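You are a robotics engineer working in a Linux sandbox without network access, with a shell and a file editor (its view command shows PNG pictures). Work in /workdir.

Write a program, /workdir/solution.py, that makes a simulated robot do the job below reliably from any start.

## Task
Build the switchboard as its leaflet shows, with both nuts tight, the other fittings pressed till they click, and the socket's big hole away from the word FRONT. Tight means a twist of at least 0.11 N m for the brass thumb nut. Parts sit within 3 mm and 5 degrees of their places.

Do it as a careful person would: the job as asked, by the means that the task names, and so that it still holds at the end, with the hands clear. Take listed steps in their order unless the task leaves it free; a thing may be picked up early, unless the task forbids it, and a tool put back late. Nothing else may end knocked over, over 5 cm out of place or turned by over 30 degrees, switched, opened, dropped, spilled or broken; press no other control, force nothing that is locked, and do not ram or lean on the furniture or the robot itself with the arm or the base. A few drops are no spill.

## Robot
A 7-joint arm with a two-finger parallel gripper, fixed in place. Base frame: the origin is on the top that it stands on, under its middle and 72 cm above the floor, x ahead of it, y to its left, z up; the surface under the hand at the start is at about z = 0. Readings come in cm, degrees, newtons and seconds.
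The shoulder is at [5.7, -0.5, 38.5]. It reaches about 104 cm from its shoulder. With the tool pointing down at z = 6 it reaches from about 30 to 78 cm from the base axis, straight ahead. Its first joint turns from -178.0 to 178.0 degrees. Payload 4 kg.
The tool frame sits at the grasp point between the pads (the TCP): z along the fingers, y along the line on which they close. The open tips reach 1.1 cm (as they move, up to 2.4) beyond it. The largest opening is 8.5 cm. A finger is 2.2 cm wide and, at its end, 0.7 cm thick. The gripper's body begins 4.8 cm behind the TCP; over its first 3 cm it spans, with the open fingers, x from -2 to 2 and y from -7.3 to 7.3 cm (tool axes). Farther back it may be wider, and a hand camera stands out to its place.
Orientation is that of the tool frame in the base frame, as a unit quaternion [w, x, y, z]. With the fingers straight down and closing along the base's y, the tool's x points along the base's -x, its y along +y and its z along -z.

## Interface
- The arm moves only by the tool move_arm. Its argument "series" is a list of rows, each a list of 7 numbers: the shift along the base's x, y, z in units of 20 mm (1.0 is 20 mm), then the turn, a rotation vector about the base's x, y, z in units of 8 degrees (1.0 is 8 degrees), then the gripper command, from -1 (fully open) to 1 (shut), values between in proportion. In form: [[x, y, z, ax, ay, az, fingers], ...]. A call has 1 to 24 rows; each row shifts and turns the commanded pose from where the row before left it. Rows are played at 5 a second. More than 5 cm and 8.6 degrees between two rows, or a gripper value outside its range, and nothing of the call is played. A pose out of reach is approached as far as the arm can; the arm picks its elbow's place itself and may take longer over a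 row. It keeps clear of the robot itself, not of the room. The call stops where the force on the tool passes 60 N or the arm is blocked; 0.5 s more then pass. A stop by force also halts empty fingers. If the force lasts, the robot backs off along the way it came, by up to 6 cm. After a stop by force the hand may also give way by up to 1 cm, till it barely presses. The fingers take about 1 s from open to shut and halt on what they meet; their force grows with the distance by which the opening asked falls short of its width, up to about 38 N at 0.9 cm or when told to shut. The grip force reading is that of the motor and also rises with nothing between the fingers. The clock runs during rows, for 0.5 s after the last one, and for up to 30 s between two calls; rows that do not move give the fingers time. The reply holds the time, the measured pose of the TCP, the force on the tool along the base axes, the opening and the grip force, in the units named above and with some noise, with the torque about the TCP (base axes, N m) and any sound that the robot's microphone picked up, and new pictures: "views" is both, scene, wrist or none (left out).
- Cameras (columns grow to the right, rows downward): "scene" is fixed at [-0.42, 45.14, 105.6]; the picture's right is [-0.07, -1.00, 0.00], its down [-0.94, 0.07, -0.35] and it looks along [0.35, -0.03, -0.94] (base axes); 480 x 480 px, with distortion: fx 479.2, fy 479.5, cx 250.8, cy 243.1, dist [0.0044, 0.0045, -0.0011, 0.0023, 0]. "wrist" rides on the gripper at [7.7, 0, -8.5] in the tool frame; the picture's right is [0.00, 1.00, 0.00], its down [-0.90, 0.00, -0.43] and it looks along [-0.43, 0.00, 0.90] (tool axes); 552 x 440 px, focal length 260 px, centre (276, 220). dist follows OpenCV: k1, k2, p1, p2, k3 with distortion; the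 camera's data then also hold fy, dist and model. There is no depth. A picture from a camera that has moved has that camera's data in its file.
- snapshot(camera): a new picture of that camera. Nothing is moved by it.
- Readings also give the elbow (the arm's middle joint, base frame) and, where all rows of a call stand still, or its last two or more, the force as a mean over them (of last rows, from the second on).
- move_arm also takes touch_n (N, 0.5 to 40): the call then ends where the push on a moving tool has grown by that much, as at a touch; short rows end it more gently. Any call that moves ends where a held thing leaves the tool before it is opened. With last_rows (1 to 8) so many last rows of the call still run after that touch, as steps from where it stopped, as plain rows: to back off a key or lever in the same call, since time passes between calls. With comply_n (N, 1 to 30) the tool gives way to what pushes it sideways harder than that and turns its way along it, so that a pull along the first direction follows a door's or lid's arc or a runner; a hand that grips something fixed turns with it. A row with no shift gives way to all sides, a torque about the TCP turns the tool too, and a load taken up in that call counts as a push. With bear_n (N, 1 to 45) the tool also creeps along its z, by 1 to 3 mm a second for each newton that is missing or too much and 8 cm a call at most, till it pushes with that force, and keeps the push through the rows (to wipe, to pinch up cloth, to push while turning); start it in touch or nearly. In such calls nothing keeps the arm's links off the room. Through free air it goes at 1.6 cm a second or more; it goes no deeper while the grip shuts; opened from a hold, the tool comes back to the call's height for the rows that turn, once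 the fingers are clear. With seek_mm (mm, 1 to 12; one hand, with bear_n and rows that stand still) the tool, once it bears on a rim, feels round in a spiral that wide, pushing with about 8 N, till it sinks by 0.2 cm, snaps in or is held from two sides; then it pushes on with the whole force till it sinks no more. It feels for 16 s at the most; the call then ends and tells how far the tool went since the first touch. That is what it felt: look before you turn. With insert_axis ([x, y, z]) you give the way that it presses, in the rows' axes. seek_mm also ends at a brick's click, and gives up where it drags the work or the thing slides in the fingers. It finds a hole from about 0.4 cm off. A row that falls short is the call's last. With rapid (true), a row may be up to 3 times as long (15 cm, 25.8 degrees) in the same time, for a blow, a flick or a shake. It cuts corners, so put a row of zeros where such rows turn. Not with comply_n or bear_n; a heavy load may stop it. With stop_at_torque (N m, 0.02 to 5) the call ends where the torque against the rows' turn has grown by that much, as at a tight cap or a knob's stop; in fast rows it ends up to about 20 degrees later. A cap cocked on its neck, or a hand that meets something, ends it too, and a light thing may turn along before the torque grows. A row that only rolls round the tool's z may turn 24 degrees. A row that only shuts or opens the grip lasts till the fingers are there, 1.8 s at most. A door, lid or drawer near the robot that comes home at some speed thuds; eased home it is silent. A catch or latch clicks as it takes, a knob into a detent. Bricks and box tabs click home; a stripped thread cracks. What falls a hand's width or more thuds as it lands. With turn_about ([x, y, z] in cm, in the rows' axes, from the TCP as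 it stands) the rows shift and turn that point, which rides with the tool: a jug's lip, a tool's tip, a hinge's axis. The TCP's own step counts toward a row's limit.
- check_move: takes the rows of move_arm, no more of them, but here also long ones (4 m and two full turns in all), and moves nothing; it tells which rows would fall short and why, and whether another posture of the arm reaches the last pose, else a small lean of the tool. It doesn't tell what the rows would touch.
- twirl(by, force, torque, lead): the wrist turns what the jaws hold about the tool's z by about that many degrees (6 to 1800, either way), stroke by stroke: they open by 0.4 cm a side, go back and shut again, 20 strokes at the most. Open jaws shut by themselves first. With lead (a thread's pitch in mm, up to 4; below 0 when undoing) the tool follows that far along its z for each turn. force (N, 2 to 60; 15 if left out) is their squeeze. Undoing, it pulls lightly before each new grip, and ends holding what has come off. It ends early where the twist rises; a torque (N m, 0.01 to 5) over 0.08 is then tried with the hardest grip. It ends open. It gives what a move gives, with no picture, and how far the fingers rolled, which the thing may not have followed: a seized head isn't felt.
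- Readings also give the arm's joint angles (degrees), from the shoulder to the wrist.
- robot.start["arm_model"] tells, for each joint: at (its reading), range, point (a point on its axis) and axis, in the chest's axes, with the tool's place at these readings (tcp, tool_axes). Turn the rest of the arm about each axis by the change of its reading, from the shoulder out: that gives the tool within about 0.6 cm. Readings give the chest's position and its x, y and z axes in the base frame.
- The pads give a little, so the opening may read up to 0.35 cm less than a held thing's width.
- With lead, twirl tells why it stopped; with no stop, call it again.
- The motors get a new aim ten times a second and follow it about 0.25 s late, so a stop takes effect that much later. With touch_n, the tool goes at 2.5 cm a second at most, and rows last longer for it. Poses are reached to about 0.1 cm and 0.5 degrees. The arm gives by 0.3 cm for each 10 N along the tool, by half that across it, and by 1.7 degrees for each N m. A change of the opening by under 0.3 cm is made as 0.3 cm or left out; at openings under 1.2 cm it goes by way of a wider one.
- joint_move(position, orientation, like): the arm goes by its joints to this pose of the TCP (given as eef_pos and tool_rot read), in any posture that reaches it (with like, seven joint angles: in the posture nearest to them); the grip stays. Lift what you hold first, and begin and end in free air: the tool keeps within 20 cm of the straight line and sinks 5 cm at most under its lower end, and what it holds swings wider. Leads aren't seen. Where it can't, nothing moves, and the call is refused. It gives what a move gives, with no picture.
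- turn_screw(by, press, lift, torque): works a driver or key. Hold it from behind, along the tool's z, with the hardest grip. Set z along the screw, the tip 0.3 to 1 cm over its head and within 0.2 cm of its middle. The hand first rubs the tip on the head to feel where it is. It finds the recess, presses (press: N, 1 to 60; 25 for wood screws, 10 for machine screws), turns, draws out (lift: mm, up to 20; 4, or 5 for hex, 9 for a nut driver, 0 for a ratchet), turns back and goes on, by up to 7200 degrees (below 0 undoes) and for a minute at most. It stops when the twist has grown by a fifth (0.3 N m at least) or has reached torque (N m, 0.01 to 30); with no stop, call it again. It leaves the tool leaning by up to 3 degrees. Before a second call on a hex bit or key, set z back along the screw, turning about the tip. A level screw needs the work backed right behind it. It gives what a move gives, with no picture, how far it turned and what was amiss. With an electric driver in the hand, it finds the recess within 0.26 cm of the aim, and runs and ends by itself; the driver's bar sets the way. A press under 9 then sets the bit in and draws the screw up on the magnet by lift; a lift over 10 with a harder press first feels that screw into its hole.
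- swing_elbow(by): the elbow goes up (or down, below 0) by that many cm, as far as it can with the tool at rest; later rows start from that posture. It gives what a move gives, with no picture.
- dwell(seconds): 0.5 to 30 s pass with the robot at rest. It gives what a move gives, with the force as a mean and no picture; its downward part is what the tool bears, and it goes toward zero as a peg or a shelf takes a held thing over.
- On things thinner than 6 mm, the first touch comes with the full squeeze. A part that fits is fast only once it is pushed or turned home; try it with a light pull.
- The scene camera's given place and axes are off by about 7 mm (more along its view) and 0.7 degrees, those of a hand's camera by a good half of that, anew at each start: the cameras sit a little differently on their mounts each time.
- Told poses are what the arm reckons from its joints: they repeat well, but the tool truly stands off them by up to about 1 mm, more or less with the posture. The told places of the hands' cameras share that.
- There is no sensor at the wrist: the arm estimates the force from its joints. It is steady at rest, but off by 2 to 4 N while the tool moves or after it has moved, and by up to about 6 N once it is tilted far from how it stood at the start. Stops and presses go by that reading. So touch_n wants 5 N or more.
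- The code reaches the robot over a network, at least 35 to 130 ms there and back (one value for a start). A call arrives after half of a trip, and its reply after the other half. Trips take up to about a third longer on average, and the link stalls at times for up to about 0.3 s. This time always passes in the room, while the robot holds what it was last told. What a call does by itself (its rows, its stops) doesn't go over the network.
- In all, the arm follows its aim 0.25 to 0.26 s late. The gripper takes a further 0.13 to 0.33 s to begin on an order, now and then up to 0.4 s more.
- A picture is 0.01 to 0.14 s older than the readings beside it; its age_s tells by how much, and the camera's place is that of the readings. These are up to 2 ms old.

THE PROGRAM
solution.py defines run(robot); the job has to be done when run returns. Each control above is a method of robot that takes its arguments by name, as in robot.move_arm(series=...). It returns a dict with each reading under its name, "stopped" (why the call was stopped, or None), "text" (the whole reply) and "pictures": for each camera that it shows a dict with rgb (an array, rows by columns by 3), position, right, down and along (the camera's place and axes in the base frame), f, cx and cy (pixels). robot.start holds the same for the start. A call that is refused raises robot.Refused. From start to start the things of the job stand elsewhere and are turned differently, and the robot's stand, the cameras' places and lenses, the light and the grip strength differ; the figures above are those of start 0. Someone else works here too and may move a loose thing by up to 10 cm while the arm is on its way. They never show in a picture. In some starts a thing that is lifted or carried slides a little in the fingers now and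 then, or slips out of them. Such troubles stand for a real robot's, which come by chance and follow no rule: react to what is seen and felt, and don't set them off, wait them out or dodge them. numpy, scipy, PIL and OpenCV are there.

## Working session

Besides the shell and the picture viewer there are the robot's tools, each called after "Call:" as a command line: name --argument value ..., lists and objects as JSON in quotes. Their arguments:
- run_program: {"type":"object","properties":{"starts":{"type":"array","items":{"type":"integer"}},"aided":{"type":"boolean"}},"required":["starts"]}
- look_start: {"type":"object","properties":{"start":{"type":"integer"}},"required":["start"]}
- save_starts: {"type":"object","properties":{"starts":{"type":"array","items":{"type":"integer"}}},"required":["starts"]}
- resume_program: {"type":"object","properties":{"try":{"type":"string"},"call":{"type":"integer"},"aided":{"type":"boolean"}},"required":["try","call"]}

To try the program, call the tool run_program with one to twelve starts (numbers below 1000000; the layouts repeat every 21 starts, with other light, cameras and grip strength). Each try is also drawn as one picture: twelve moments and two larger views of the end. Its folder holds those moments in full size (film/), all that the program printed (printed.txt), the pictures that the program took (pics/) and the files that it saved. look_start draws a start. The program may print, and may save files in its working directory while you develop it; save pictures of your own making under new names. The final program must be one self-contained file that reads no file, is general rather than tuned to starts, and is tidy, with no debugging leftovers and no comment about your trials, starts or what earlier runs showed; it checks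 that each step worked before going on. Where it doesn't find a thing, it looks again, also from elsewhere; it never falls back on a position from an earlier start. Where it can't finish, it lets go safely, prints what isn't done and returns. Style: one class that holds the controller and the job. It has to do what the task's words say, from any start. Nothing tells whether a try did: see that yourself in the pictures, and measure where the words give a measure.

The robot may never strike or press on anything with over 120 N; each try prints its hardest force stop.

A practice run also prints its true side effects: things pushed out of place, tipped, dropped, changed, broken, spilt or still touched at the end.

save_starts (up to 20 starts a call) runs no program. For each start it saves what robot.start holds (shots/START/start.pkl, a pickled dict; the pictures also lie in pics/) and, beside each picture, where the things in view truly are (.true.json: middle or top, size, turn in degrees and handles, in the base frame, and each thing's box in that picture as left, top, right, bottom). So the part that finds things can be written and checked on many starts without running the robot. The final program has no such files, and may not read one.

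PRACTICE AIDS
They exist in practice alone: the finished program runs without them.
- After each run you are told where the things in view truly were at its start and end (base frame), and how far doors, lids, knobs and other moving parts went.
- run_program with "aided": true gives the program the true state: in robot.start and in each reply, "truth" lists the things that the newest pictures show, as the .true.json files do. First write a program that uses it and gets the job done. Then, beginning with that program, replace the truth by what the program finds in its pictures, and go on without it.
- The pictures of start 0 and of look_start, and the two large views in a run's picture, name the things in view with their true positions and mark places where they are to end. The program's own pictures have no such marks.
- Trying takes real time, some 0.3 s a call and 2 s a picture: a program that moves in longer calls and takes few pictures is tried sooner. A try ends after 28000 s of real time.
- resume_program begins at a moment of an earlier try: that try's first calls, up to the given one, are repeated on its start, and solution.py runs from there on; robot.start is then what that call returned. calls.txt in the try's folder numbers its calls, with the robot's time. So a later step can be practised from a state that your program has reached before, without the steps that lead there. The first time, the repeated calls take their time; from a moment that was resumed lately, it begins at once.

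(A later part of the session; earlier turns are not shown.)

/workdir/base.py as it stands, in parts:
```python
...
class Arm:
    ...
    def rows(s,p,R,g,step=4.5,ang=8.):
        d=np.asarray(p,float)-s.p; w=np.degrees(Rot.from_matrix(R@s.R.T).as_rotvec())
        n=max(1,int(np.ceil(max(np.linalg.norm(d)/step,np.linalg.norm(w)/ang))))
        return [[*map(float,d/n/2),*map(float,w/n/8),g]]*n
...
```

```bash
cd /workdir; cat meas.py; cat mont.py; cat kin.py; cat show.py
```

```text
import numpy as np,cv2,pickle
from scipy.spatial.transform import Rotation as Rot
from scipy.optimize import least_squares
np.set_printoptions(precision=3,suppress=True,linewidth=160)
def rz(d): return Rot.from_euler('z',d,degrees=True).as_matrix()
class V:
    def __init__(s,p):
        s.rgb=p['rgb']; s.im=p['rgb'].astype(np.float32); s.c0=np.array(p['position']); 
        U,_,W=np.linalg.svd(np.array([p['right'],p['down'],p['along']]).T); s.R0=U@W; s.f0=p['f']; s.cc=np.array([p['cx'],p['cy']]); s.set(np.zeros(6))
    def set(s,d):
        s.c=s.c0+s.R0@d[:3]; s.R=s.R0@Rot.from_rotvec(np.radians(d[3:6])).as_matrix(); s.f=s.f0*(1+(d[6] if len(d)>6 else 0)/100); s.k=d[7]/100 if len(d)>7 else 0
    def pr(s,P):
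        q=(P-s.c)@s.R; u=q[...,:2]/np.maximum(q[...,2:],.1); return u*(1+s.k*(u**2).sum(-1,keepdims=True))*s.f+s.cc-0.5
def ortho(v,O,X,Y,w,h,ppc):
    a,b=np.meshgrid((np.arange(int(w*ppc))+.5)/ppc-w/2,h/2-(np.arange(int(h*ppc))+.5)/ppc)
    u=v.pr(np.array(O)+a[...,None]*X+b[...,None]*Y).astype(np.float32)
    return cv2.remap(v.rgb,u[...,0],u[...,1],cv2.INTER_CUBIC)
def ticks(im,w,h,ppc):
    im=im.copy()
    for x in range(-int(w/2),int(w/2)+1):
        u=int(round((x+w/2)*ppc)); cv2.line(im,(u,0),(u,8),(0,255,255),1); cv2.putText(im,str(x),(u+2,18),0,.35,(0,255,255))
    for y in range(-int(h/2),int(h/2)+1):
        u=int(round((h/2-y)*ppc)); cv2.line(im,(0,u),(8,u),(0,255,255),1); cv2.putText(im,str(y),(10,u+4),0,.35,(0,255,255))
    return im
def seg(a,b,step=1.0,trim=.15):
    a,b=np.array(a,float),np.array(b,float); L=np.linalg.norm(b-a); return a,b
def search(v,A,B,r,sig):
    a,b=v.pr(A),v.pr(B); t=b-a; L=np.linalg.norm(t,axis=1)+1e-9; n=np.c_[-t[:,1],t[:,0]]/L[:,None]
    s=np.arange(-r-1,r+1.01,.5); al=np.linspace(0,1,7)
    P=(a[:,None,None]+al[None,:,None,None]*t[:,None,None]+s[None,None,:,None]*n[:,None,None]).astype(np.float32)
    pf=cv2.remap(v.im,P[...,0].reshape(-1,len(s)),P[...,1].reshape(-1,len(s)),cv2.INTER_CUBIC).reshape(len(A),7,len(s),3).mean(1)
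    g=np.linalg.norm(pf[:,2:]-pf[:,:-2],axis=2); s=s[1:-1]
    pk=np.zeros_like(g); m=(g[:,1:-1]>=g[:,:-2])&(g[:,1:-1]>g[:,2:]); pk[:,1:-1]=m*np.sqrt(g[:,1:-1])*np.exp(-s[1:-1]**2/2/sig**2)
    k=np.clip(pk.argmax(1),1,len(s)-2); i=np.arange(len(A)); g0,g1,g2=g[i,k-1],g[i,k],g[i,k+1]
    off=s[k]+.25*(g0-g2)/np.minimum(g0-2*g1+g2,-1e-6); mid=v.pr((A+B)/2)
    ok=(pk.max(1)>0)&(g1>6)&(mid[:,0]>8)&(mid[:,0]<544)&(mid[:,1]>8)&(mid[:,1]<432)&(L>2)&~((mid[:,1]>258)&(np.abs(mid[:,0]-276)>85))&(mid[:,1]<415)
    return mid+off[:,None]*n,n,np.minimum(g1/25,1)*ok
def pieces(lines,ns):
    A=[];B=[]
    for (a,b),n in zip(lines,ns):
        a,b=np.array(a,float),np.array(b,float); t=np.linspace(.08,.92,n+1) if n>1 else np.array([.2,.8])
        A+=list(a+(b-a)*t[:-1,None]); B+=list(a+(b-a)*t[1:,None])
    return np.array(A),np.array(B)
def rect(x0,x1,y0,y1,z): return [((x0,y0,z),(x1,y0,z)),((x1,y0,z),(x1,y1,z)),((x1,y1,z),(x0,y1,z)),((x0,y1,z),(x0,y0,z))]
def circ(x,y,z,r,n=10):
    out=[]
    for a in np.arange(n)*2*np.pi/n:
        c=np.array([x+r*np.cos(a),y+r*np.sin(a),z]); t=np.array([-np.sin(a),np.cos(a),0])*r*.3; out.append((c-t,c+t))
    return out
def fit(views,model,p0,free,cal=None,freecal=False,rs=(8,5,3,2,2),draw=None):
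    p=dict(p0); cal=np.zeros(6) if cal is None else np.array(cal,float)
    ns=[max(1,int(np.linalg.norm(np.subtract(a,b))/1.2)) for a,b in model(p)[0]]
    def world(p):
        lines,R,t=model(p); A,B=pieces(lines,ns); return A@R.T+t,B@R.T+t
    for r in rs:
        for v in views: v.set(cal)
        A,B=world(p); M=[search(v,A,B,r,r*.7) for v in views]
        def res(x):
            q=dict(p); q.update(zip(free,x)); A,B=world(q); o=[]
            for v,(m,n,w) in zip(views,M):
                if freecal: v.set(x[len(free):])
                o.append((((v.pr((A+B)/2)-m)*n).sum(1)*w)[w>0])
            return np.concatenate(o)
        x0=np.r_[[p[k] for k in free],cal if freecal else []]
        s=least_squares(res,x0,loss='cauchy',f_scale=max(.3,r/6)); p.update(zip(free,s.x))
        if freecal: cal=s.x[len(free):]
    for v in views: v.set(cal)
    e=res(s.x); print('n',len(e),'med',np.median(np.abs(e)).round(3),{k:round(float(p[k]),3) for k in free},'cal',cal if freecal else '')
    return p,cal
L=pickle.load(open('runs/005_start0/log.pkl','rb')); VS=[V(o['pictures']['wrist']) for t,o in L]
import sys,cv2,numpy as np
# mont.py out cols scale rot files...
out,cols,sc,ro=sys.argv[1],int(sys.argv[2]),float(sys.argv[3]),int(sys.argv[4])
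ims=[]
import glob
fs=[]
for f in sys.argv[5:]:
    a,_,c=f.partition(':'); fs+=[g+_+c for g in sorted(glob.glob(a))]
for f in fs:
    crop=None
    if ':' in f: f,c=f.split(':'); crop=list(map(int,c.split(',')))
    im=cv2.imread(f)
    if crop: im=im[crop[1]:crop[3],crop[0]:crop[2]]
    if ro: im=im[::-1,::-1]
    im=cv2.resize(im,None,fx=sc,fy=sc,interpolation=cv2.INTER_CUBIC if sc>=1 else cv2.INTER_AREA)
    cv2.putText(im,f.split('/')[-1][:-4],(3,12),0,0.4,(0,255,255),1)
    ims.append(im)
h=max(i.shape[0] for i in ims); w=max(i.shape[1] for i in ims)
ims=[cv2.copyMakeBorder(i,0,h-i.shape[0],0,w-i.shape[1],0) for i in ims]
while len(ims)%cols: ims.append(ims[0]*0)
cv2.imwrite(out,np.vstack([np.hstack(ims[i:i+cols]) for i in range(0,len(ims),cols)]))
import numpy as np,pickle
from scipy.spatial.transform import Rotation as Rot
np.set_printoptions(precision=3,suppress=True,linewidth=160)
for st in (0,1,7,14):
    d=pickle.load(open(f'shots/{st}/start.pkl','rb')); m=d['arm_model']
    T=np.eye(4); 
    print(st)
    for i in range(7):
        a=np.array(m['axis'][i]); a/=np.linalg.norm(a); p=np.array(m['point'][i])
        print('  ',T[:3,:3]@a, T[:3,:3]@p+T[:3,3])
        R=Rot.from_rotvec(a*np.radians(-m['at'][i])).as_matrix(); M=np.eye(4); M[:3,:3]=R; M[:3,3]=p-R@p
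        T=T@M
    print('  tcp',T[:3,:3]@m['tcp']+T[:3,3]); print(T[:3,:3]@np.array(m['tool_axes']).T)
import pickle,json,sys,numpy as np
for i in map(int,sys.argv[1:]):
    d=pickle.load(open(f'shots/{i}/start.pkl','rb'))
    print(i,d['eef_pos'],d['tool_rot'],d['joint angles'],'cam',d['pictures']['scene']['position'],d['pictures']['scene']['f'])
    T={}
    for c in ('scene','wrist'):
        for t in json.load(open(f'shots/{i}/pics/000_{c}.true.json'))['things']:
            T[(t['name'],tuple(t['centre']))]=t
    print('    ',' | '.join(f"{t['name'][:9]} {t['centre'][0]:.0f},{t['centre'][1]:.0f},{t['centre'][2]} y{t['yaw']:.0f} t{t['tilt']}" for t in T.values()))
```

View /workdir/start0/pics/000_scene.png

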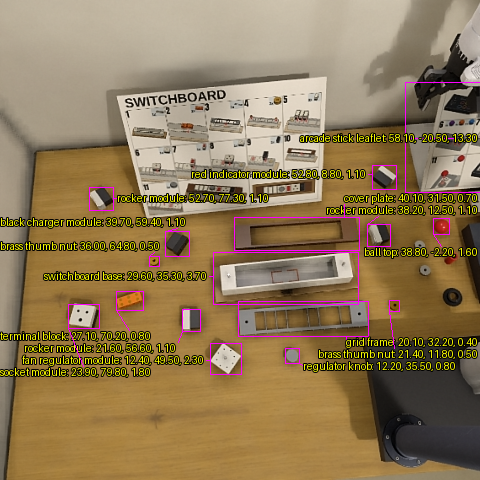

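```bash
cd /workdir; ls d0 v runs; python3 -c "
import pickle
L=pickle.load(open('runs/008_start42/log.pkl','rb'))
for t in L[0]['truth']: print(t)
print({k:v for k,v in L[1].items() if k not in('pictures','truth')})
print(L[0]['arm_model'])
"
```

```text
d0:
00basew.png
01basew.png
02basew.png
03basew.png
04studLw.png
05studLw.png
06studLw.png
07studRw.png
08studRw.png
09studRw.png
10gridw.png
11gridw.png
12gridw.png
13knobw.png
14knobw.png
15knobw.png
16regw.png
17regw.png
18regw.png
19rockw.png
20rockw.png
21rockw.png
22rockw.png
23rockw.png
24termw.png
25termw.png
26termw.png
27sockw.png
28sockw.png
29sockw.png
30nutw.png
31nutw.png
32nutw.png
33chgw.png
34chgw.png
35chgw.png
36coverw.png
37leafw.png
38leafw.png
39leafw.png
40standw.png
41standw.png
42redw.png
43redw.png
44redw.png
45fings.png
45fingw.png
46fings.png
46fingw.png
47fings.png
47fingw.png
48fings.png
48fingw.png
49fings.png
49fingw.png

runs:
002_start7
004_start0
005_start0
006_start0
007_start12
007_start7
008_start1
008_start10
008_start23
008_start3
008_start4
008_start42
008_start5
008_start6
008_start8
008_start9
009_start11
009_start13
009_start14
009_start15
009_start16
009_start17
009_start18
009_start19
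009_start20

v:
a.png
b.png
big0.png
m0.png
m12.png
m18.png
m6.png
{'name': 'switchboard base', 'centre': [29.6, 35.3, 3.7], 'size': [32.0, 8.4, 7.4], 'yaw': -88.0, 'tilt': 0, 'foot_top_z': [0.0, 7.4]}
{'name': 'grid frame', 'centre': [20.1, 32.2, 0.4], 'size': [28.0, 5.5, 0.8], 'yaw': -90.0, 'tilt': 0, 'foot_top_z': [0.0, 0.8]}
{'name': 'terminal block', 'centre': [27.1, 70.2, 0.8], 'size': [5.4, 2.2, 1.5], 'yaw': -75.0, 'tilt': 0, 'foot_top_z': [0.0, 1.5]}
{'name': 'brass thumb nut', 'centre': [36.0, 64.8, 0.5], 'size': [2.1, 2.1, 0.9], 'yaw': -4.0, 'tilt': 0, 'foot_top_z': [0.0, 0.9]}
{'name': 'brass thumb nut', 'centre': [21.4, 11.8, 0.5], 'size': [2.1, 2.1, 0.9], 'yaw': -52.0, 'tilt': 0, 'foot_top_z': [0.0, 0.9]}
{'name': 'rocker module', 'centre': [21.6, 56.6, 1.1], 'size': [2.3, 4.5, 3.9], 'yaw': -92.0, 'tilt': 87, 'foot_top_z': [-0.1, 2.4]}
{'name': 'rocker module', 'centre': [52.7, 77.3, 1.1], 'size': [2.3, 4.5, 3.9], 'yaw': -58.0, 'tilt': 87, 'foot_top_z': [-0.1, 2.4]}
{'name': 'rocker module', 'centre': [38.2, 12.5, 1.1], 'size': [2.3, 4.5, 3.9], 'yaw': -80.0, 'tilt': 87, 'foot_top_z': [-0.1, 2.4]}
{'name': 'fan regulator module', 'centre': [12.4, 49.5, 2.3], 'size': [4.6, 4.5, 4.6], 'yaw': 51.0, 'tilt': 0, 'foot_top_z': [0.0, 4.7]}
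{'name': 'red indicator module', 'centre': [52.8, 8.8, 1.1], 'size': [2.3, 4.5, 3.8], 'yaw': 133.0, 'tilt': 87, 'foot_top_z': [-0.1, 2.4]}
{'name': 'socket module', 'centre': [23.9, 79.8, 1.8], 'size': [4.6, 4.5, 3.6], 'yaw': 77.0, 'tilt': 0, 'foot_top_z': [0.0, 3.6]}
{'name': 'black charger module', 'centre': [39.7, 59.4, 1.1], 'size': [2.3, 4.5, 3.6], 'yaw': 55.0, 'tilt': 87, 'foot_top_z': [-0.1, 2.4]}
{'name': 'cover plate', 'centre': [40.1, 31.5, 0.7], 'size': [28.6, 5.8, 1.3], 'yaw': -90.0, 'tilt': 0, 'foot_top_z': [0.0, 1.3]}
{'name': 'regulator knob', 'centre': [12.2, 35.5, 0.8], 'size': [2.8, 2.8, 1.5], 'yaw': -139.0, 'tilt': 0, 'foot_top_z': [0.0, 1.5]}
{'name': 'switchboard leaflet', 'centre': [57.0, 45.8, 13.3], 'size': [42.0, 19.3, 26.5], 'yaw': -88.0, 'tilt': 0, 'foot_top_z': [0.0, 26.5]}
{'name': 'steel thumb nut', 'centre': [28.8, 3.5, 0.5], 'size': [2.3, 2.3, 0.9], 'yaw': -90.0, 'tilt': 0, 'foot_top_z': [0.0, 0.9]}
{'stopped': None, 'text': "t: 6.5\neef_pos: [-3.2, 44.22, 32.6]\ntool_rot: [-0.22, 0.605, 0.745, 0.177]\nft_force: [0.6, 2.3, -0.1]\nmean force: [0.12, 1.86, -0.23]\nmoment: [-0.24, 0.12, 0.02]\ngrip_width: 8.51\nfinger_force: 0.0\njoint angles: [94.5, 7.9, -7.7, 125.5, 4.1, 13.9, -3.6]\nelbow: [6.1, 5.7, 80.18]\njoints allow a turn about the tool's z of: [20.0, -240.0]\nchest position: [-0.01, -0.0, 38.5]\nchest axes: [[1.0, 0.0, 0.0], [0.0, 1.0, 0.0], [0.0, 0.0, 1.0]]", 't': 6.5, 'eef_pos': [-3.2, 44.22, 32.6], 'tool_rot': [-0.22, 0.605, 0.745, 0.177], 'ft_force': [0.6, 2.3, -0.1], 'mean force': [0.12, 1.86, -0.23], 'moment': [-0.24, 0.12, 0.02], 'grip_width': 8.51, 'finger_force': 0.0, 'joint angles': [94.5, 7.9, -7.7, 125.5, 4.1, 13.9, -3.6], 'elbow': [6.1, 5.7, 80.18], "joints allow a turn about the tool's z of": [20.0, -240.0], 'chest position':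 [-0.01, -0.0, 38.5], 'chest axes': [[1.0, 0.0, 0.0], [0.0, 1.0, 0.0], [0.0, 0.0, 1.0]]}
{'at': [48.74, 15.09, -5.9, 104.66, 1.75, 60.28, 124.77], 'range': [[-175.0, 175.0], [-126.0, 126.0], [-175.0, 175.0], [2.0, 145.0], [-175.0, 175.0], [-117.0, 117.0], [-175.0, 175.0]], 'point': [[6.0, 0.0, -12.83], [6.4, -0.35, 0.0], [10.5, 3.34, 20.32], [13.59, 7.83, 40.65], [23.38, 23.09, 30.35], [28.61, 30.67, 25.1], [28.6, 30.7, 8.36]], 'axis': [[0.0, 0.0, 1.0], [-0.7517, 0.6595, 0.0], [-0.1717, -0.1957, -0.9655], [-0.8132, 0.5814, 0.0268], [-0.4946, -0.7145, 0.4949], [-0.8222, 0.5692, 0.0002], [-0.0005, -0.001, 1.0]], 'slides': [False, False, False, False, False, False, False], 'tcp': [28.6, 30.71, -5.85], 'tool_axes': [[-1.0, -0.0013, -0.0005], [-0.0013, 1.0, 0.001], [0.0005, 0.001, -1.0]]}
```

```bash
cd /workdir; python3 mont.py v/a.png 3 1 0 d0/00basew.png d0/02basew.png d0/10gridw.png d0/19rockw.png d0/21rockw.png d0/37leafw.png
```

```text
(no output)
```

View /workdir/v/a.png

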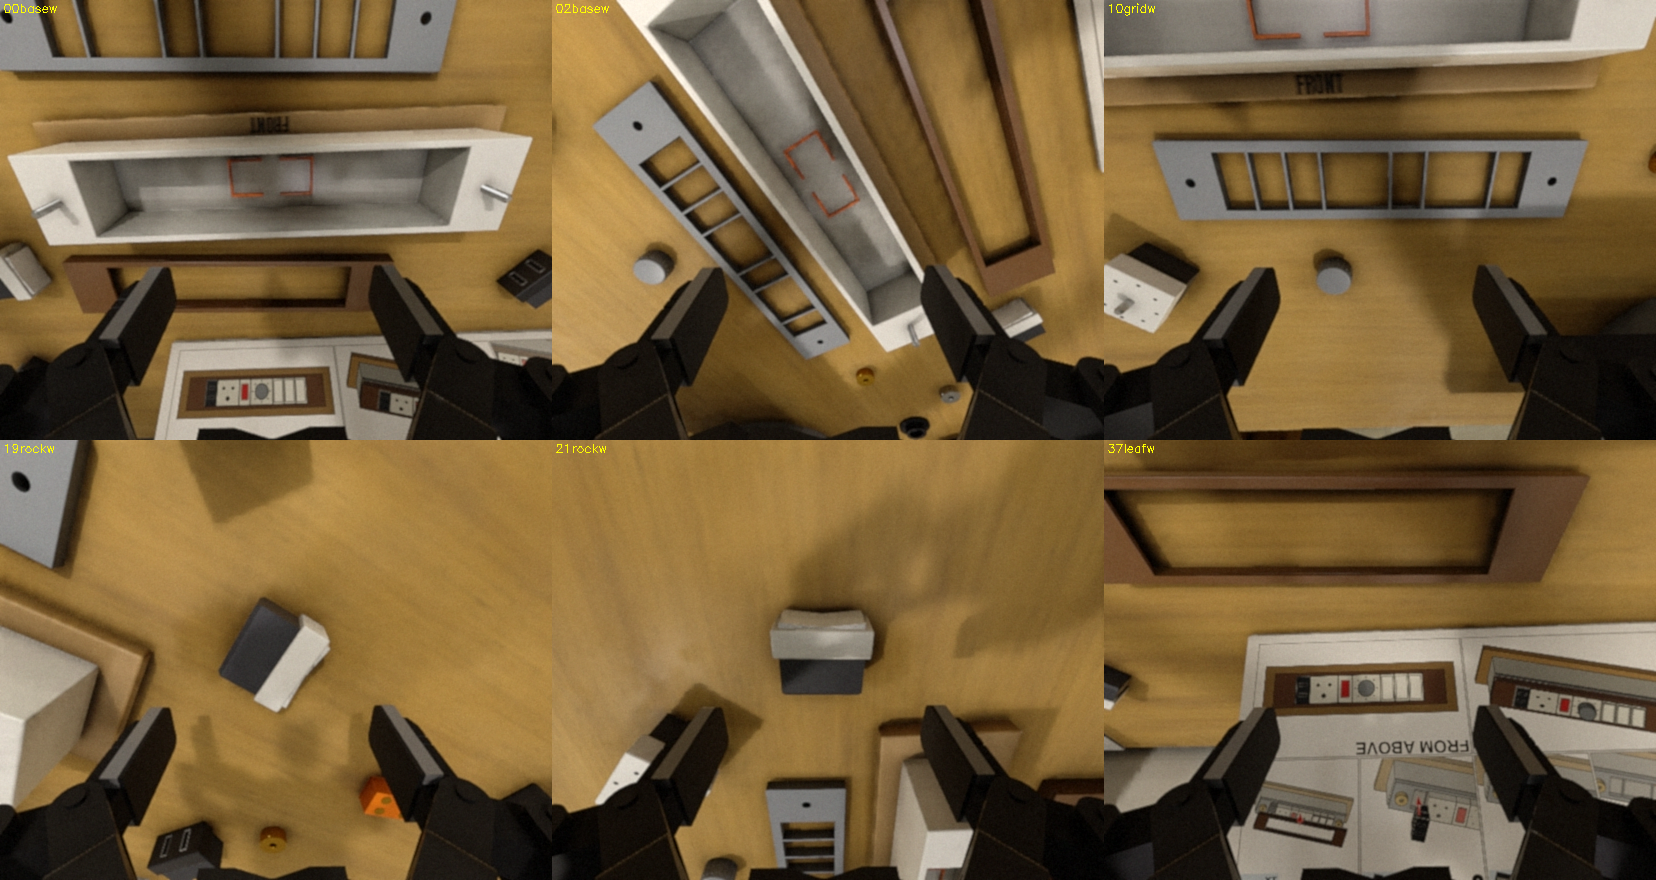

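```bash
mkdir -p /workdir/x; cd /workdir; cat > x/lib.py <<'EOF'
import pickle
import numpy as np
from scipy.spatial.transform import Rotation as Rot
np.set_printoptions(precision=2,suppress=True,linewidth=160)
def turn(axis,deg):
    a=np.asarray(axis,float); return Rot.from_rotvec(a/np.linalg.norm(a)*np.radians(deg)).as_matrix()
X,Y,Z=np.eye(3); S=np.array([6,0,38.48]); HAND=30.95; CAM=np.array([7.7,0,-8.5]); UP=np.diag([1.,-1,-1])
def pose(R,p):
    T=np.eye(4);T[:3,:3]=R;T[:3,3]=p;return T
def flat(x,y,yaw,z=0): return pose(turn(Z,yaw),[x,y,z])
def shift(T,d):
    U=T.copy();U[:3,3]+=d;return U
def up(T,h): return shift(T,[0,0,h])
def reach(w): return 1.1+np.sqrt(5.75**2-(3.7-(8.53-w)/2)**2)-4.4
def grasp(tip,head,w,pitch=0):
    R=turn(Z,head)@turn(Y,-pitch)@UP; return pose(R,np.array(tip,float)-R[:,2]*reach(w))
def polar(T):
    W=T[:3,3]-HAND*T[:3,2]-S; az=np.degrees(np.arctan2(W[1],W[0])); R=turn(Z,-az)@T[:3,:3]
    ax=np.cross(-Z,R[:,2]); n=np.linalg.norm(ax); sw=ax/max(n,1e-9)*np.arctan2(n,-R[2,2])
    F=Rot.from_rotvec(-sw).as_matrix()@R
    return np.array([az,np.hypot(*W[:2]),T[2,3],sw[0],sw[1],np.degrees(np.arctan2(F[1,0],F[0,0]))])
def unpolar(c):
    A=turn(Z,c[0]); R=A@Rot.from_rotvec([c[3],c[4],0]).as_matrix()@turn(Z,c[5])@UP
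    p=S+A[:,0]*c[1]+HAND*R[:,2]; p[2]=c[2]; return pose(R,p)
def meas(o):
    q=o['tool_rot']; return pose(Rot.from_quat([*q[1:],q[0]]).as_matrix(),o['eef_pos'])
STD=('t:','eef_pos','tool_rot','ft_force','mean force','moment','grip_width','finger_force','joint','elbow','chest')
class A:
    def __init__(s,r,w=None):
        s.r=r; s.o=r.start; s.T=meas(s.o); s.w=8.53 if w is None else w; s.log=[('start',s.o)]; s.n=0
    def extra(s): return ' | '.join(l for l in s.o['text'].split('\n') if not l.startswith(STD))
    def say(s,tag):
        o=s.o; M=meas(o); print(f"{s.n} {tag}: p{M[:3,3]} err{M[:3,3]-s.T[:3,3]} F{o.get('mean force',o['ft_force'])} M{o['moment']} w{o['grip_width']} ff{o['finger_force']} {s.extra()}")
    def call(s,name,**k):
        s.o=getattr(s.r,name)(**k); s.n+=1
        if s.o.get('pictures'): s.log.append((s.n,s.o))
        return s.o
    def go(s,path,w=None,hold=0,views=None,step=4.8,ang=8.4,tag=None,**k):
        if w is not None: s.w=w
        g=float(np.clip(1-s.w/4.265,-1,1)); rows=[]
        if isinstance(path,np.ndarray): path=[path]
        for U in path:
            d=U[:3,3]-s.T[:3,3]; v=np.degrees(Rot.from_matrix(U[:3,:3]@s.T[:3,:3].T).as_rotvec()); n=int(np.ceil(max(np.linalg.norm(d)/step,np.linalg.norm(v)/ang,1e-6)))
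            rows+=[[*map(float,d/n/2),*map(float,v/n/8),g]]*n; s.T=U
        rows+=[[0,0,0,0,0,0,g]]*hold
        ok=True
        while rows and ok:
            o=s.call('move_arm',series=rows[:24],**k,**({'views':views} if views and len(rows)<=24 else {})); rows=rows[24:]
            ok=not(o['stopped'] or 'out of reach' in o['text'])
            if (s.extra() and rows and ok): s.say('..')
        if tag or s.extra(): s.say(tag)
        if not ok or 'bear_n' in k or 'comply_n' in k: s.T=meas(o)
        return ok
    def grip(s,w,tag=None,views=None): return s.go([],w=w,hold=3,tag=tag,views=views)
    def arc(s,U,z=None,**k):
        a,b=polar(s.T),polar(U); path=[]
        if z is not None:
            a[2]=max(z,a[2]); b[2]=max(z,b[2]); path=[unpolar(a)]
        n=int(max(abs(a[0]-b[0])/4,abs(a[5]-b[5]+a[0]-b[0])/7,abs(a[1]-b[1])/4,np.hypot(*(a[3:5]-b[3:5]))/.12,1))+1
        return s.go(path+[unpolar(a+(b-a)*i/n) for i in range(1,n+1)]+[U],**k)
    def look(s,views='wrist',tag=None): s.go([],hold=3,views=views,tag=tag)
    def pick(s,G,w,z=16,pre=None):
        s.arc(up(G,5),z=z,w=min(8.53,w+2.4) if pre is None else pre,hold=2,views='wrist'); s.go(G,step=1.5,touch_n=10,hold=2); s.grip(0,'grip',views='wrist'); s.go(up(G,5),step=1.5,hold=2,views='wrist',tag='lifted')
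    def put(s,G,w,z=16):
        s.arc(up(G,2),z=z); s.go(up(G,.4),hold=2); s.go(up(G,-.3),step=.07,touch_n=6,tag='down'); s.go([],hold=3,tag='rest'); s.grip(min(8.53,w+2),views='wrist'); s.go(shift(s.T,-s.T[:3,2]*5+[0,0,2]),step=2,hold=2,views='wrist')
    def save(s): pickle.dump(s.log,open('log.pkl','wb'))
B0=flat(29.54,35.43,-88.39)
EOF
cat > x/e1.py <<'EOF'
def run(robot):
    a=A(robot)
    P=flat(27.1,70.35,-75); G=grasp([0,0,.55],90,5.4,15)
    a.pick(P@G,5.4)
    Q=flat(20,66,-90); a.put(Q@G,5.4,z=10)
    G=grasp([0,0,.7],90,5.4)
    a.pick(Q@G,5.4,z=10)
    U=B0@flat(0,0,0,1.2)@G
    a.arc(up(U,8),z=16,hold=3,views='wrist',tag='hover')
    a.go(up(U,1.5),step=1,touch_n=8,hold=3,views='wrist',tag='low')
    for i in range(22):
        a.go(up(a.T,-.1),hold=3,tag='step')
        if a.o['mean force'][2]>35: break
    a.look(tag='in')
    a.grip(6.4,tag='open'); a.go(up(a.T,9),step=2,hold=3,views='wrist',tag='out')
    a.save()
EOF
cat x/lib.py x/e1.py > solution.py
```

```text
(no output)
```

Call:
run_program --starts '[0]'

```text
start 0: the program ran to its end; ended at 80 s after 42 calls; force stops 0; side effects: none; picture: runs/010_start0/film.png
truly, at the start (base frame, cm): switchboard base middle [29.6, 35.3, 3.7], turned -88.0 degrees; grid frame middle [20.1, 32.2, 0.4], turned -90.0 degrees; terminal block middle [27.1, 70.2, 0.8], turned -75.0 degrees; brass thumb nut middle [36.0, 64.8, 0.5], turned -4.0 degrees; brass thumb nut middle [21.4, 11.8, 0.5], turned -52.0 degrees; rocker module middle [21.6, 56.6, 1.1], turned -92.0 degrees; rocker module middle [52.7, 77.3, 1.1], turned -58.0 degrees; rocker module middle [38.2, 12.5, 1.1], turned -80.0 degrees; fan regulator module middle [12.4, 49.5, 2.3], turned 51.0 degrees;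 red indicator module middle [52.8, 8.8, 1.1], turned 133.0 degrees; socket module middle [23.9, 79.8, 1.8], turned 77.0 degrees; black charger module middle [39.7, 59.4, 1.1], turned 55.0 degrees; cover plate middle [40.1, 31.5, 0.7], turned -90.0 degrees; regulator knob middle [12.2, 35.5, 0.8], turned -139.0 degrees; arcade stick leaflet middle [58.1, -20.5, 13.3], turned -90.0 degrees; ball top middle [38.8, -2.2, 1.6], turned -90.0 degrees
truly, at the end (base frame, cm): switchboard base middle [29.6, 35.4, 3.7], turned -88.0 degrees; grid frame middle [20.1, 32.2, 0.4], turned -90.0 degrees; terminal block middle [29.6, 35.4, 2.4], turned -88.0 degrees; brass thumb nut middle [36.0, 64.8, 0.5], turned -4.0 degrees; brass thumb nut middle [21.4, 11.8, 0.5], turned -52.0 degrees; rocker module middle [21.6, 56.6, 1.1], turned -92.0 degrees; rocker module middle [52.7, 77.3, 1.1], turned -58.0 degrees; rocker module middle [38.2, 12.5, 1.1], turned -80.0 degrees; fan regulator module middle [12.4, 49.5, 2.3], turned 51.0 degrees; socket module middle [23.9, 79.8, 1.8], turned 77.0 degrees; black charger module middle [39.7, 59.4, 1.1], turned 55.0 degrees; cover plate middle [40.1, 31.5, 0.7], turned -90.0 degrees; regulator knob middle [12.2, 35.5, 0.8], turned -139.0 degrees; switchboard leaflet middle [57.3, 46.1, 13.3], turned -88.0 degrees; steel thumb nut middle [28.8, 3.5, 0.5], turned -90.0 degrees; steel thumb nut middle [34.8, 3.5, 0.5], turned -90.0 degrees
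M[0.01, -0.01, 0.05] w5.4 ff37.2 
20 step: p[29.56 35.46  5.25] err[0.02 0.03 0.11] F[0.71, -1.17, 2.33] M[0.04, -0.09, 0.01] w5.4 ff37.5 
21 step: p[29.54 35.44  5.13] err[0.   0.01 0.09] F[-0.95, -0.49, 2.85] M[-0.07, -0.29, -0.04] w5.4 ff37.9 
22 step: p[29.56 35.45  5.01] err[0.02 0.02 0.07] F[-1.31, 0.15, 1.96] M[-0.01, -0.24, 0.07] w5.4 ff37.2 
23 step: p[29.58 35.45  4.93] err[0.04 0.02 0.09] F[-1.51, 0.89, 1.67] M[-0.18, -0.18, 0.07] w5.4 ff36.5 
24 step: p[29.57 35.46  4.82] err[0.03 0.03 0.08] F[-0.13, 1.79, 1.76] M[-0.18, -0.04, 0.04] w5.4 ff37.1 
25 step: p[29.54 35.43  4.75] err[0.   0.   0.11] F[0.63, -0.91, 1.53] M[-0.01, 0.03, 0.15] w5.4 ff36.9 
26 step: p[29.57 35.43  4.62] err[0.03 0.   0.08] F[-0.2, -3.93, 2.56] M[0.09, -0.13, 0.2] w5.4 ff37.0 
27 step: p[29.57 35.42  4.58] err[ 0.03 -0.01  0.14] F[-0.37, -2.72, 3.77] M[0.06, -0.15, 0.28] w5.4 ff37.4 
28 step: p[29.57 35.43  4.58] err[0.03 0.   0.24] F[-0.47, -3.41, 5.35] M[0.05, -0.13, 0.28] w5.4 ff37.4 
29 step: p[29.58 35.42  4.58] err[ 0.04 -0.01  0.34] F[-0.63, -2.75, 7.08] M[0.01, -0.12, 0.28] w5.4 ff37.0 
30 step: p[29.58 35.43  4.57] err[0.04 0.   0.43] F[-1.06, -4.39, 9.78] M[0.05, -0.11, 0.28] w5.4 ff37.5 
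31 step: p[29.58 35.43  4.57] err[0.04 0.   0.53] F[-1.29, -3.71, 11.62] M[0.03, -0.12, 0.26] w5.4 ff37.4 
32 step: p[29.59 35.43  4.57] err[0.05 0.   0.63] F[-1.6, -4.14, 13.82] M[0.0, -0.12, 0.27] w5.4 ff37.6 
33 step: p[29.57 35.44  4.58] err[0.03 0.01 0.74] F[-1.93, -4.6, 16.09] M[0.0, -0.1, 0.28] w5.4 ff37.4 
34 step: p[29.58 35.44  4.58] err[0.04 0.01 0.84] F[-2.28, -5.08, 18.37] M[-0.05, -0.11, 0.28] w5.4 ff37.4 
35 step: p[29.57 35.45  4.57] err[0.03 0.02 0.93] F[-1.29, -5.63, 20.29] M[-0.07, -0.1, 0.28] w5.4 ff37.5 
36 step: p[29.56 35.39  4.45] err[ 0.02 -0.04  0.91] F[-1.6, -4.18, 21.27] M[-0.21, 0.18, 0.14] w5.4 ff36.9 heard: snap
37 step: p[29.56 35.39  4.45] err[ 0.02 -0.04  1.01] F[-1.75, -5.17, 23.55] M[-0.2, 0.15, 0.13] w5.4 ff36.7 
38 step: p[29.56 35.39  4.45] err[ 0.02 -0.04  1.11] F[-2.09, -5.68, 25.86] M[-0.2, 0.14, 0.14] w5.4 ff37.5 
39 step: p[29.57 35.4   4.44] err[ 0.03 -0.03  1.2 ] F[-2.39, -6.01, 27.91] M[-0.28, 0.14, 0.13] w5.4 ff36.6 
40 in: p[29.57 35.4   4.44] err[ 0.03 -0.03  1.2 ] F[-2.41, -5.95, 27.92] M[-0.27, 0.14, 0.14] w5.4 ff36.8 
41 open: p[29.57 35.39  4.44] err[ 0.03 -0.04  1.2 ] F[0.8, 1.33, 3.04] M[-0.15, 0.06, 0.15] w6.4 ff0.0 
42 out: p[29.57 35.49 12.3 ] err[0.03 0.06 0.06] F[0.17, 0.78, 1.25] M[-0.38, -0.13, -0.13] w6.4 ff0.1
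```

```bash
cd /workdir; head -22 runs/010_start0/printed.txt; python3 mont.py v/a.png 4 .75 0 "runs/010_start0/pics/*wrist.png"; python3 -c "
import pickle
L=pickle.load(open('runs/010_start0/log.pkl','rb'));print(L[-1][1].keys())"
```

```text
4 grip: p[26.54 70.23  2.68] err[-0.05  0.02  0.16] F[0.27, 0.05, 1.61] M[-0.06, 0.14, 0.11] w5.4 ff36.9 
5 lifted: p[26.6  70.25  7.69] err[0.01 0.04 0.17] F[-0.38, 1.54, 1.26] M[-0.24, -0.03, -0.07] w5.4 ff37.4 
8 down: p[19.46 66.1   2.68] err[-0.01  0.1   0.46] F[-1.4, -0.3, 6.0] M[-0.05, -0.32, -0.01] w5.4 ff37.3 
9 rest: p[19.46 66.11  2.68] err[-0.01  0.11  0.46] F[-1.41, -0.27, 6.02] M[-0.06, -0.37, -0.01] w5.4 ff37.0 
14 grip: p[19.97 65.96  2.85] err[-0.03 -0.04  0.11] F[-0.26, -0.46, 2.99] M[-0.15, -0.19, 0.01] w5.4 ff36.8 
15 lifted: p[19.95 66.01  7.81] err[-0.05  0.01  0.07] F[-1.03, 1.54, 1.33] M[-0.39, -0.18, -0.08] w5.4 ff37.0 
16 hover: p[29.53 35.45 12.04] err[-0.01  0.02  0.1 ] F[-0.95, 2.26, 2.63] M[-0.46, -0.18, 0.06] w5.4 ff37.3 
17 low: p[29.55 35.43  5.55] err[0.01 0.   0.11] F[0.68, 0.63, 1.72] M[-0.25, 0.06, 0.17] w5.4 ff36.6 
18 step: p[29.58 35.44  5.47] err[0.04 0.01 0.13] F[0.04, 0.7, 3.29] M[-0.22, -0.09, 0.27] w5.4 ff37.0 
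19 step: p[29.57 35.44  5.34] err[0.03 0.01 0.1 ] F[1.2, -1.14, 2.86] M[0.01, -0.01, 0.05] w5.4 ff37.2 
20 step: p[29.56 35.46  5.25] err[0.02 0.03 0.11] F[0.71, -1.17, 2.33] M[0.04, -0.09, 0.01] w5.4 ff37.5 
21 step: p[29.54 35.44  5.13] err[0.   0.01 0.09] F[-0.95, -0.49, 2.85] M[-0.07, -0.29, -0.04] w5.4 ff37.9 
22 step: p[29.56 35.45  5.01] err[0.02 0.02 0.07] F[-1.31, 0.15, 1.96] M[-0.01, -0.24, 0.07] w5.4 ff37.2 
23 step: p[29.58 35.45  4.93] err[0.04 0.02 0.09] F[-1.51, 0.89, 1.67] M[-0.18, -0.18, 0.07] w5.4 ff36.5 
24 step: p[29.57 35.46  4.82] err[0.03 0.03 0.08] F[-0.13, 1.79, 1.76] M[-0.18, -0.04, 0.04] w5.4 ff37.1 
25 step: p[29.54 35.43  4.75] err[0.   0.   0.11] F[0.63, -0.91, 1.53] M[-0.01, 0.03, 0.15] w5.4 ff36.9 
26 step: p[29.57 35.43  4.62] err[0.03 0.   0.08] F[-0.2, -3.93, 2.56] M[0.09, -0.13, 0.2] w5.4 ff37.0 
27 step: p[29.57 35.42  4.58] err[ 0.03 -0.01  0.14] F[-0.37, -2.72, 3.77] M[0.06, -0.15, 0.28] w5.4 ff37.4 
28 step: p[29.57 35.43  4.58] err[0.03 0.   0.24] F[-0.47, -3.41, 5.35] M[0.05, -0.13, 0.28] w5.4 ff37.4 
29 step: p[29.58 35.42  4.58] err[ 0.04 -0.01  0.34] F[-0.63, -2.75, 7.08] M[0.01, -0.12, 0.28] w5.4 ff37.0 
30 step: p[29.58 35.43  4.57] err[0.04 0.   0.43] F[-1.06, -4.39, 9.78] M[0.05, -0.11, 0.28] w5.4 ff37.5 
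31 step: p[29.58 35.43  4.57] err[0.04 0.   0.53] F[-1.29, -3.71, 11.62] M[0.03, -0.12, 0.26] w5.4 ff37.4 
dict_keys(['stopped', 'text', 't', 'eef_pos', 'tool_rot', 'ft_force', 'mean force', 'moment', 'grip_width', 'finger_force', 'joint angles', 'elbow', "joints allow a turn about the tool's z of", 'chest position', 'chest axes', 'pictures'])
```

View /workdir/v/a.png

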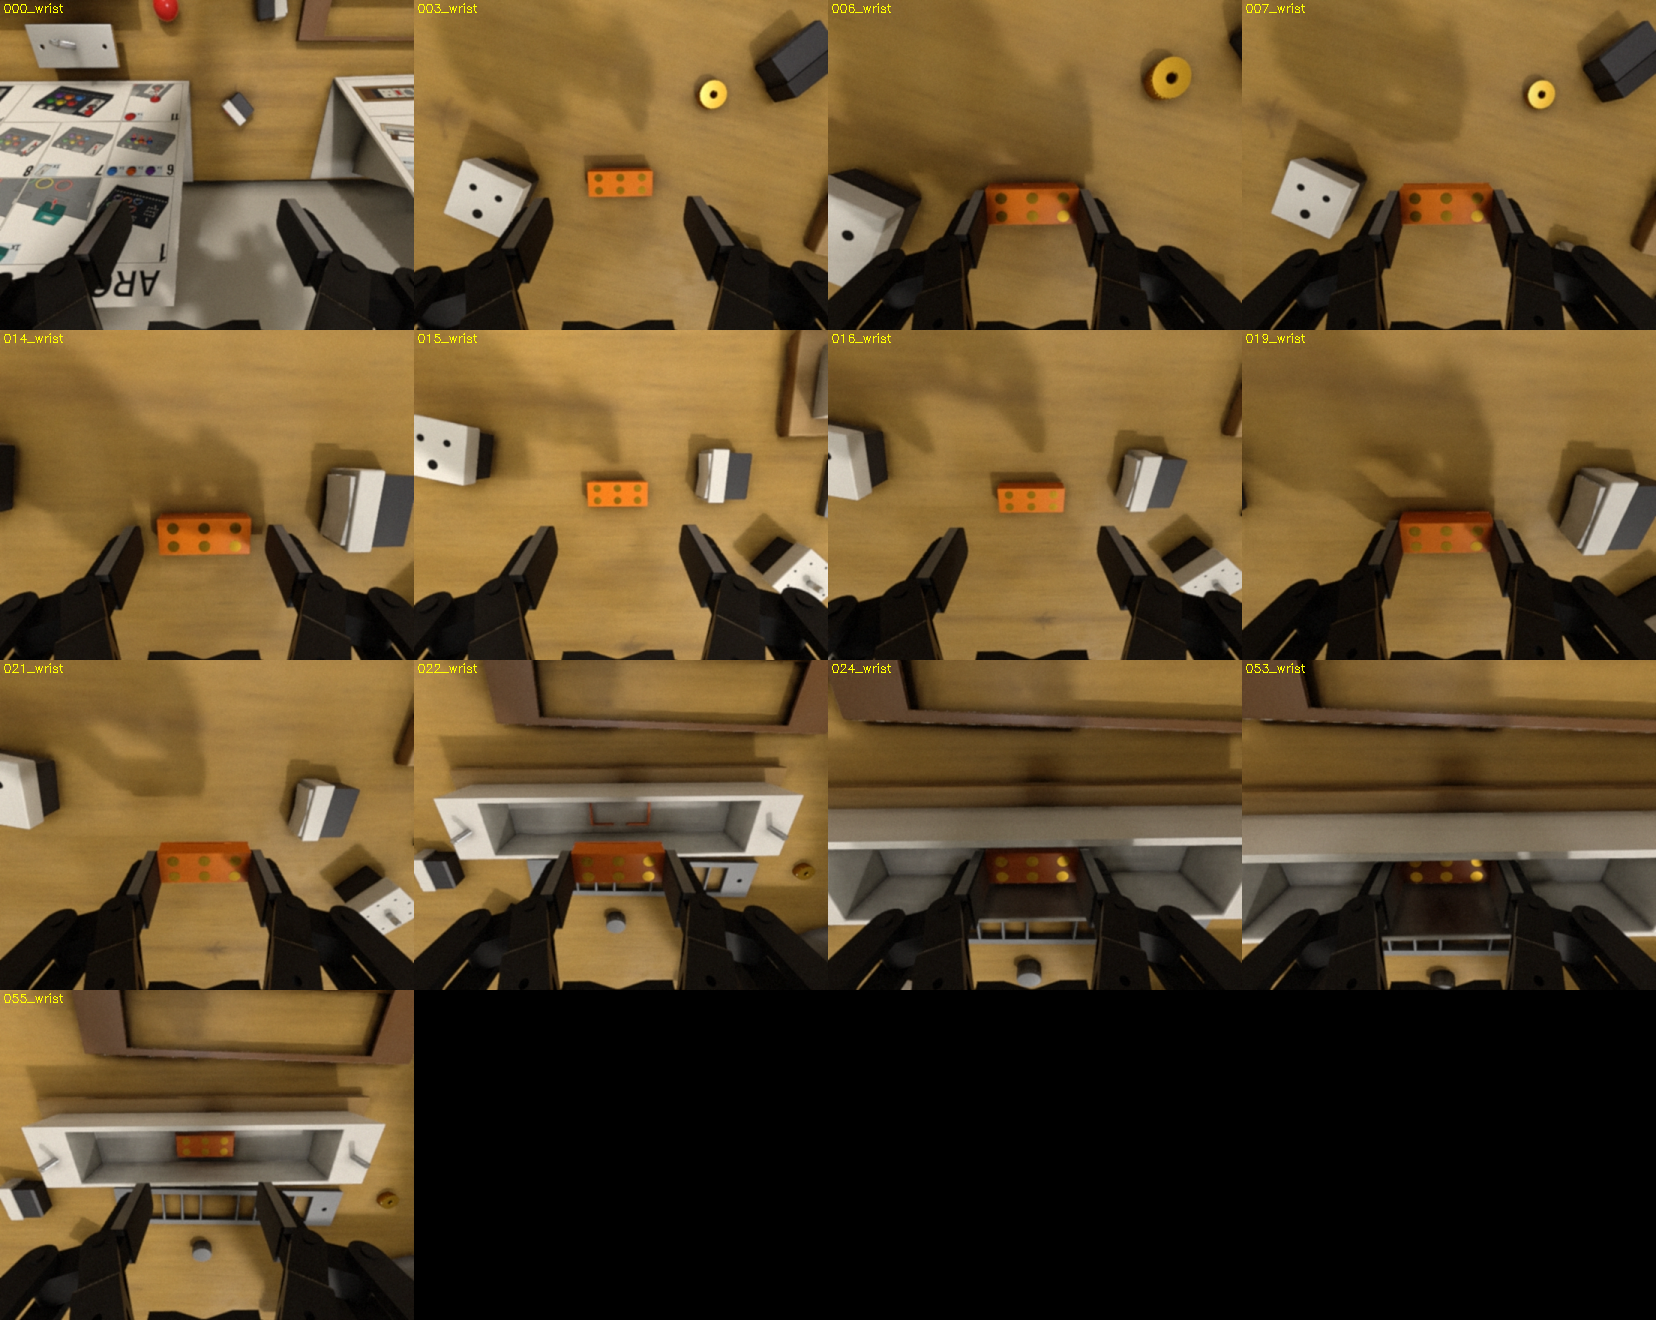

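```bash
cd /workdir; cat > x/e2.py <<'EOF'
def run(robot):
    a=A(robot,6.4)
    P=flat(20.11,32.40,-90.28); G=grasp([2.35,0,.08],90,2.59)
    a.pick(P@G,2.59,z=14)
    U=B0@flat(0,0,0,5.6)@G
    a.arc(up(U,5),z=15,hold=3,views='wrist',tag='hover')
    a.go(up(U,2.2),step=1,touch_n=8,hold=3,views='wrist',tag='low')
    for i in range(22):
        a.go(up(a.T,-.2),hold=3,tag='step')
        if a.o['mean force'][2]>30 or 'snap' in a.o['text']: break
    a.look(tag='in')
    a.grip(4,tag='open'); a.go(up(a.T,9),step=2,hold=3,views='wrist',tag='out')
    a.save()
EOF
cat x/lib.py x/e2.py > solution.py; tail -3 runs/010_start0/calls.txt
```

```text
40 75.5 s move_arm
41 77.6 s move_arm
42 79.8 s move_arm
```

Call:
resume_program --try "010_start0" --call 42

```text
start 0: the program ran to its end; ended at 125 s after 27 calls; force stops 0; side effects: none; picture: runs/011_start0/film.png
truly, at the start (base frame, cm): switchboard base middle [29.6, 35.3, 3.7], turned -88.0 degrees; grid frame middle [20.1, 32.2, 0.4], turned -90.0 degrees; terminal block middle [27.1, 70.2, 0.8], turned -75.0 degrees; brass thumb nut middle [36.0, 64.8, 0.5], turned -4.0 degrees; brass thumb nut middle [21.4, 11.8, 0.5], turned -52.0 degrees; rocker module middle [21.6, 56.6, 1.1], turned -92.0 degrees; rocker module middle [52.7, 77.3, 1.1], turned -58.0 degrees; rocker module middle [38.2, 12.5, 1.1], turned -80.0 degrees; fan regulator module middle [12.4, 49.5, 2.3], turned 51.0 degrees; red indicator module middle [52.8, 8.8, 1.1], turned 133.0 degrees; socket module middle [23.9, 79.8, 1.8], turned 77.0 degrees; black charger module middle [39.7, 59.4, 1.1], turned 55.0 degrees; cover plate middle [40.1, 31.5, 0.7], turned -90.0 degrees; regulator knob middle [12.2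, 35.5, 0.8], turned -139.0 degrees; arcade stick leaflet middle [58.1, -20.5, 13.3], turned -90.0 degrees; ball top middle [38.8, -2.2, 1.6], turned -90.0 degrees
truly, at the end (base frame, cm): switchboard base middle [29.6, 35.4, 3.7], turned -88.0 degrees; grid frame middle [29.7, 35.5, 6.0], turned -88.0 degrees; terminal block middle [29.6, 35.4, 2.4], turned -88.0 degrees; brass thumb nut middle [36.0, 64.8, 0.5], turned -4.0 degrees; brass thumb nut middle [21.4, 11.8, 0.5], turned -52.0 degrees; rocker module middle [21.6, 56.6, 1.1], turned -92.0 degrees; rocker module middle [52.7, 77.3, 1.1], turned -58.0 degrees; rocker module middle [38.2, 12.5, 1.1], turned -80.0 degrees; fan regulator module middle [12.4, 49.5, 2.3], turned 51.0 degrees; socket module middle [23.9, 79.8, 1.8], turned 77.0 degrees; black charger module middle [39.7, 59.4, 1.1], turned 55.0 degrees; cover plate middle [40.1, 31.5, 0.7], turned -90.0 degrees; regulator knob middle [12.2, 35.5, 0.8], turned -139.0 degrees; switchboard leaflet middle [57.3, 46.1, 13.3], turned -88.0 degrees; steel thumb nut middle [28.8, 3.5, 0.5], turned -90.0 degrees; steel thumb nut middle [34.8, 3.5, 0.5], turned -90.0 degrees
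] w2.57 ff37.9 
5 hover: p[29.6  33.   13.15] err[-0.01 -0.08  0.07] F[0.11, 2.01, 1.95] M[-0.28, 0.03, 0.13] w2.57 ff38.1 
6 low: p[29.62 33.03 10.34] err[ 0.01 -0.05  0.06] F[0.71, -0.1, 1.52] M[-0.03, 0.06, 0.18] w2.57 ff37.8 
7 step: p[29.66 33.04 10.17] err[ 0.05 -0.04  0.09] F[1.26, -0.82, 2.46] M[0.06, 0.12, 0.17] w2.57 ff38.6 
8 step: p[29.64 33.04  9.95] err[ 0.03 -0.04  0.07] F[1.25, -0.35, 2.13] M[-0.09, 0.17, 0.22] w2.57 ff37.5 
9 step: p[29.66 33.04  9.75] err[ 0.05 -0.04  0.07] F[0.27, 0.81, 0.25] M[-0.16, -0.14, 0.17] w2.57 ff38.4 
10 step: p[29.65 33.04  9.53] err[ 0.04 -0.04  0.05] F[0.67, 0.47, 0.23] M[0.03, -0.04, 0.03] w2.57 ff37.6 
11 step: p[29.66 33.04  9.38] err[ 0.05 -0.04  0.1 ] F[0.13, 0.7, 1.04] M[-0.08, -0.18, 0.08] w2.57 ff37.9 
12 step: p[29.68 33.05  9.14] err[ 0.07 -0.03  0.06] F[-0.64, 0.28, 1.66] M[-0.11, -0.14, 0.23] w2.57 ff37.9 
13 step: p[29.64 33.06  8.9 ] err[ 0.03 -0.02  0.02] F[-0.64, -0.5, 2.97] M[0.06, -0.23, 0.16] w2.57 ff37.8 
14 step: p[29.66 33.03  8.72] err[ 0.05 -0.05  0.04] F[0.11, -0.71, 1.75] M[0.02, -0.13, 0.21] w2.57 ff38.1 
15 step: p[29.63 33.03  8.57] err[ 0.02 -0.05  0.09] F[-0.07, -0.26, 3.61] M[-0.03, -0.14, 0.05] w2.57 ff38.0 
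16 step: p[29.62 33.05  8.34] err[ 0.01 -0.03  0.06] F[-0.81, -0.81, 2.26] M[0.06, -0.24, 0.13] w2.57 ff37.6 
17 step: p[29.64 33.03  8.12] err[ 0.03 -0.05  0.04] F[0.98, -0.05, 2.2] M[-0.22, 0.07, 0.14] w2.57 ff38.1 
18 step: p[29.67 33.08  8.11] err[ 0.06 -0.    0.23] F[0.04, 0.7, 7.67] M[0.1, 0.16, -0.11] w2.57 ff37.9 
19 step: p[29.71 33.11  8.13] err[0.1  0.03 0.45] F[-1.78, -0.3, 12.9] M[-0.47, -0.24, 0.01] w2.57 ff38.0 
20 step: p[29.71 33.11  8.12] err[0.1  0.03 0.64] F[-1.37, -0.27, 17.16] M[-0.25, -0.11, 0.05] w2.57 ff37.4 
21 step: p[29.71 33.11  8.12] err[0.1  0.03 0.84] F[-2.04, -1.21, 21.62] M[-0.42, -0.02, 0.01] w2.57 ff37.5 
22 step: p[29.71 33.11  8.11] err[0.1  0.03 1.03] F[-2.46, -1.72, 24.28] M[-0.41, -0.13, 0.08] w2.57 ff37.8 
23 step: p[29.71 33.11  8.11] err[0.1  0.03 1.23] F[-3.12, -2.6, 28.83] M[-0.37, -0.02, 0.0] w2.57 ff37.6 
24 step: p[29.71 33.12  8.05] err[0.1  0.04 1.37] F[-3.67, -3.3, 32.45] M[-0.39, -0.04, 0.01] w2.57 ff38.2 
25 in: p[29.71 33.12  8.05] err[0.1  0.04 1.37] F[-3.65, -3.24, 32.49] M[-0.37, -0.05, 0.01] w2.57 ff38.3 
26 open: p[29.72 33.12  8.05] err[0.11 0.04 1.37] F[-0.95, -0.22, 2.1] M[0.02, -0.21, -0.05] w4.05 ff0.1 
27 out: p[29.55 33.04 15.7 ] err[-0.06 -0.04  0.02] F[-0.7, 0.4, 0.93] M[-0.03, -0.11, -0.2] w4.05 ff0.2
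```

```bash
cd /workdir; ls runs/011_start0 runs/011_start0/pics | head -50; tail -3 runs/011_start0/calls.txt; python3 mont.py v/a.png 3 1 0 $(ls runs/011_start0/pics/*wrist.png | tail -6)
```

```text
runs/011_start0:
calls.txt
film
film.png
log.pkl
pics
printed.txt
solution.py

runs/011_start0/pics:
056_wrist.json
056_wrist.png
058_wrist.json
058_wrist.png
061_wrist.json
061_wrist.png
062_wrist.json
062_wrist.png
063_wrist.json
063_wrist.png
065_wrist.json
065_wrist.png
088_wrist.json
088_wrist.png
091_wrist.json
091_wrist.png
67 120.5 s move_arm
68 123.1 s move_arm
69 125.3 s move_arm
```

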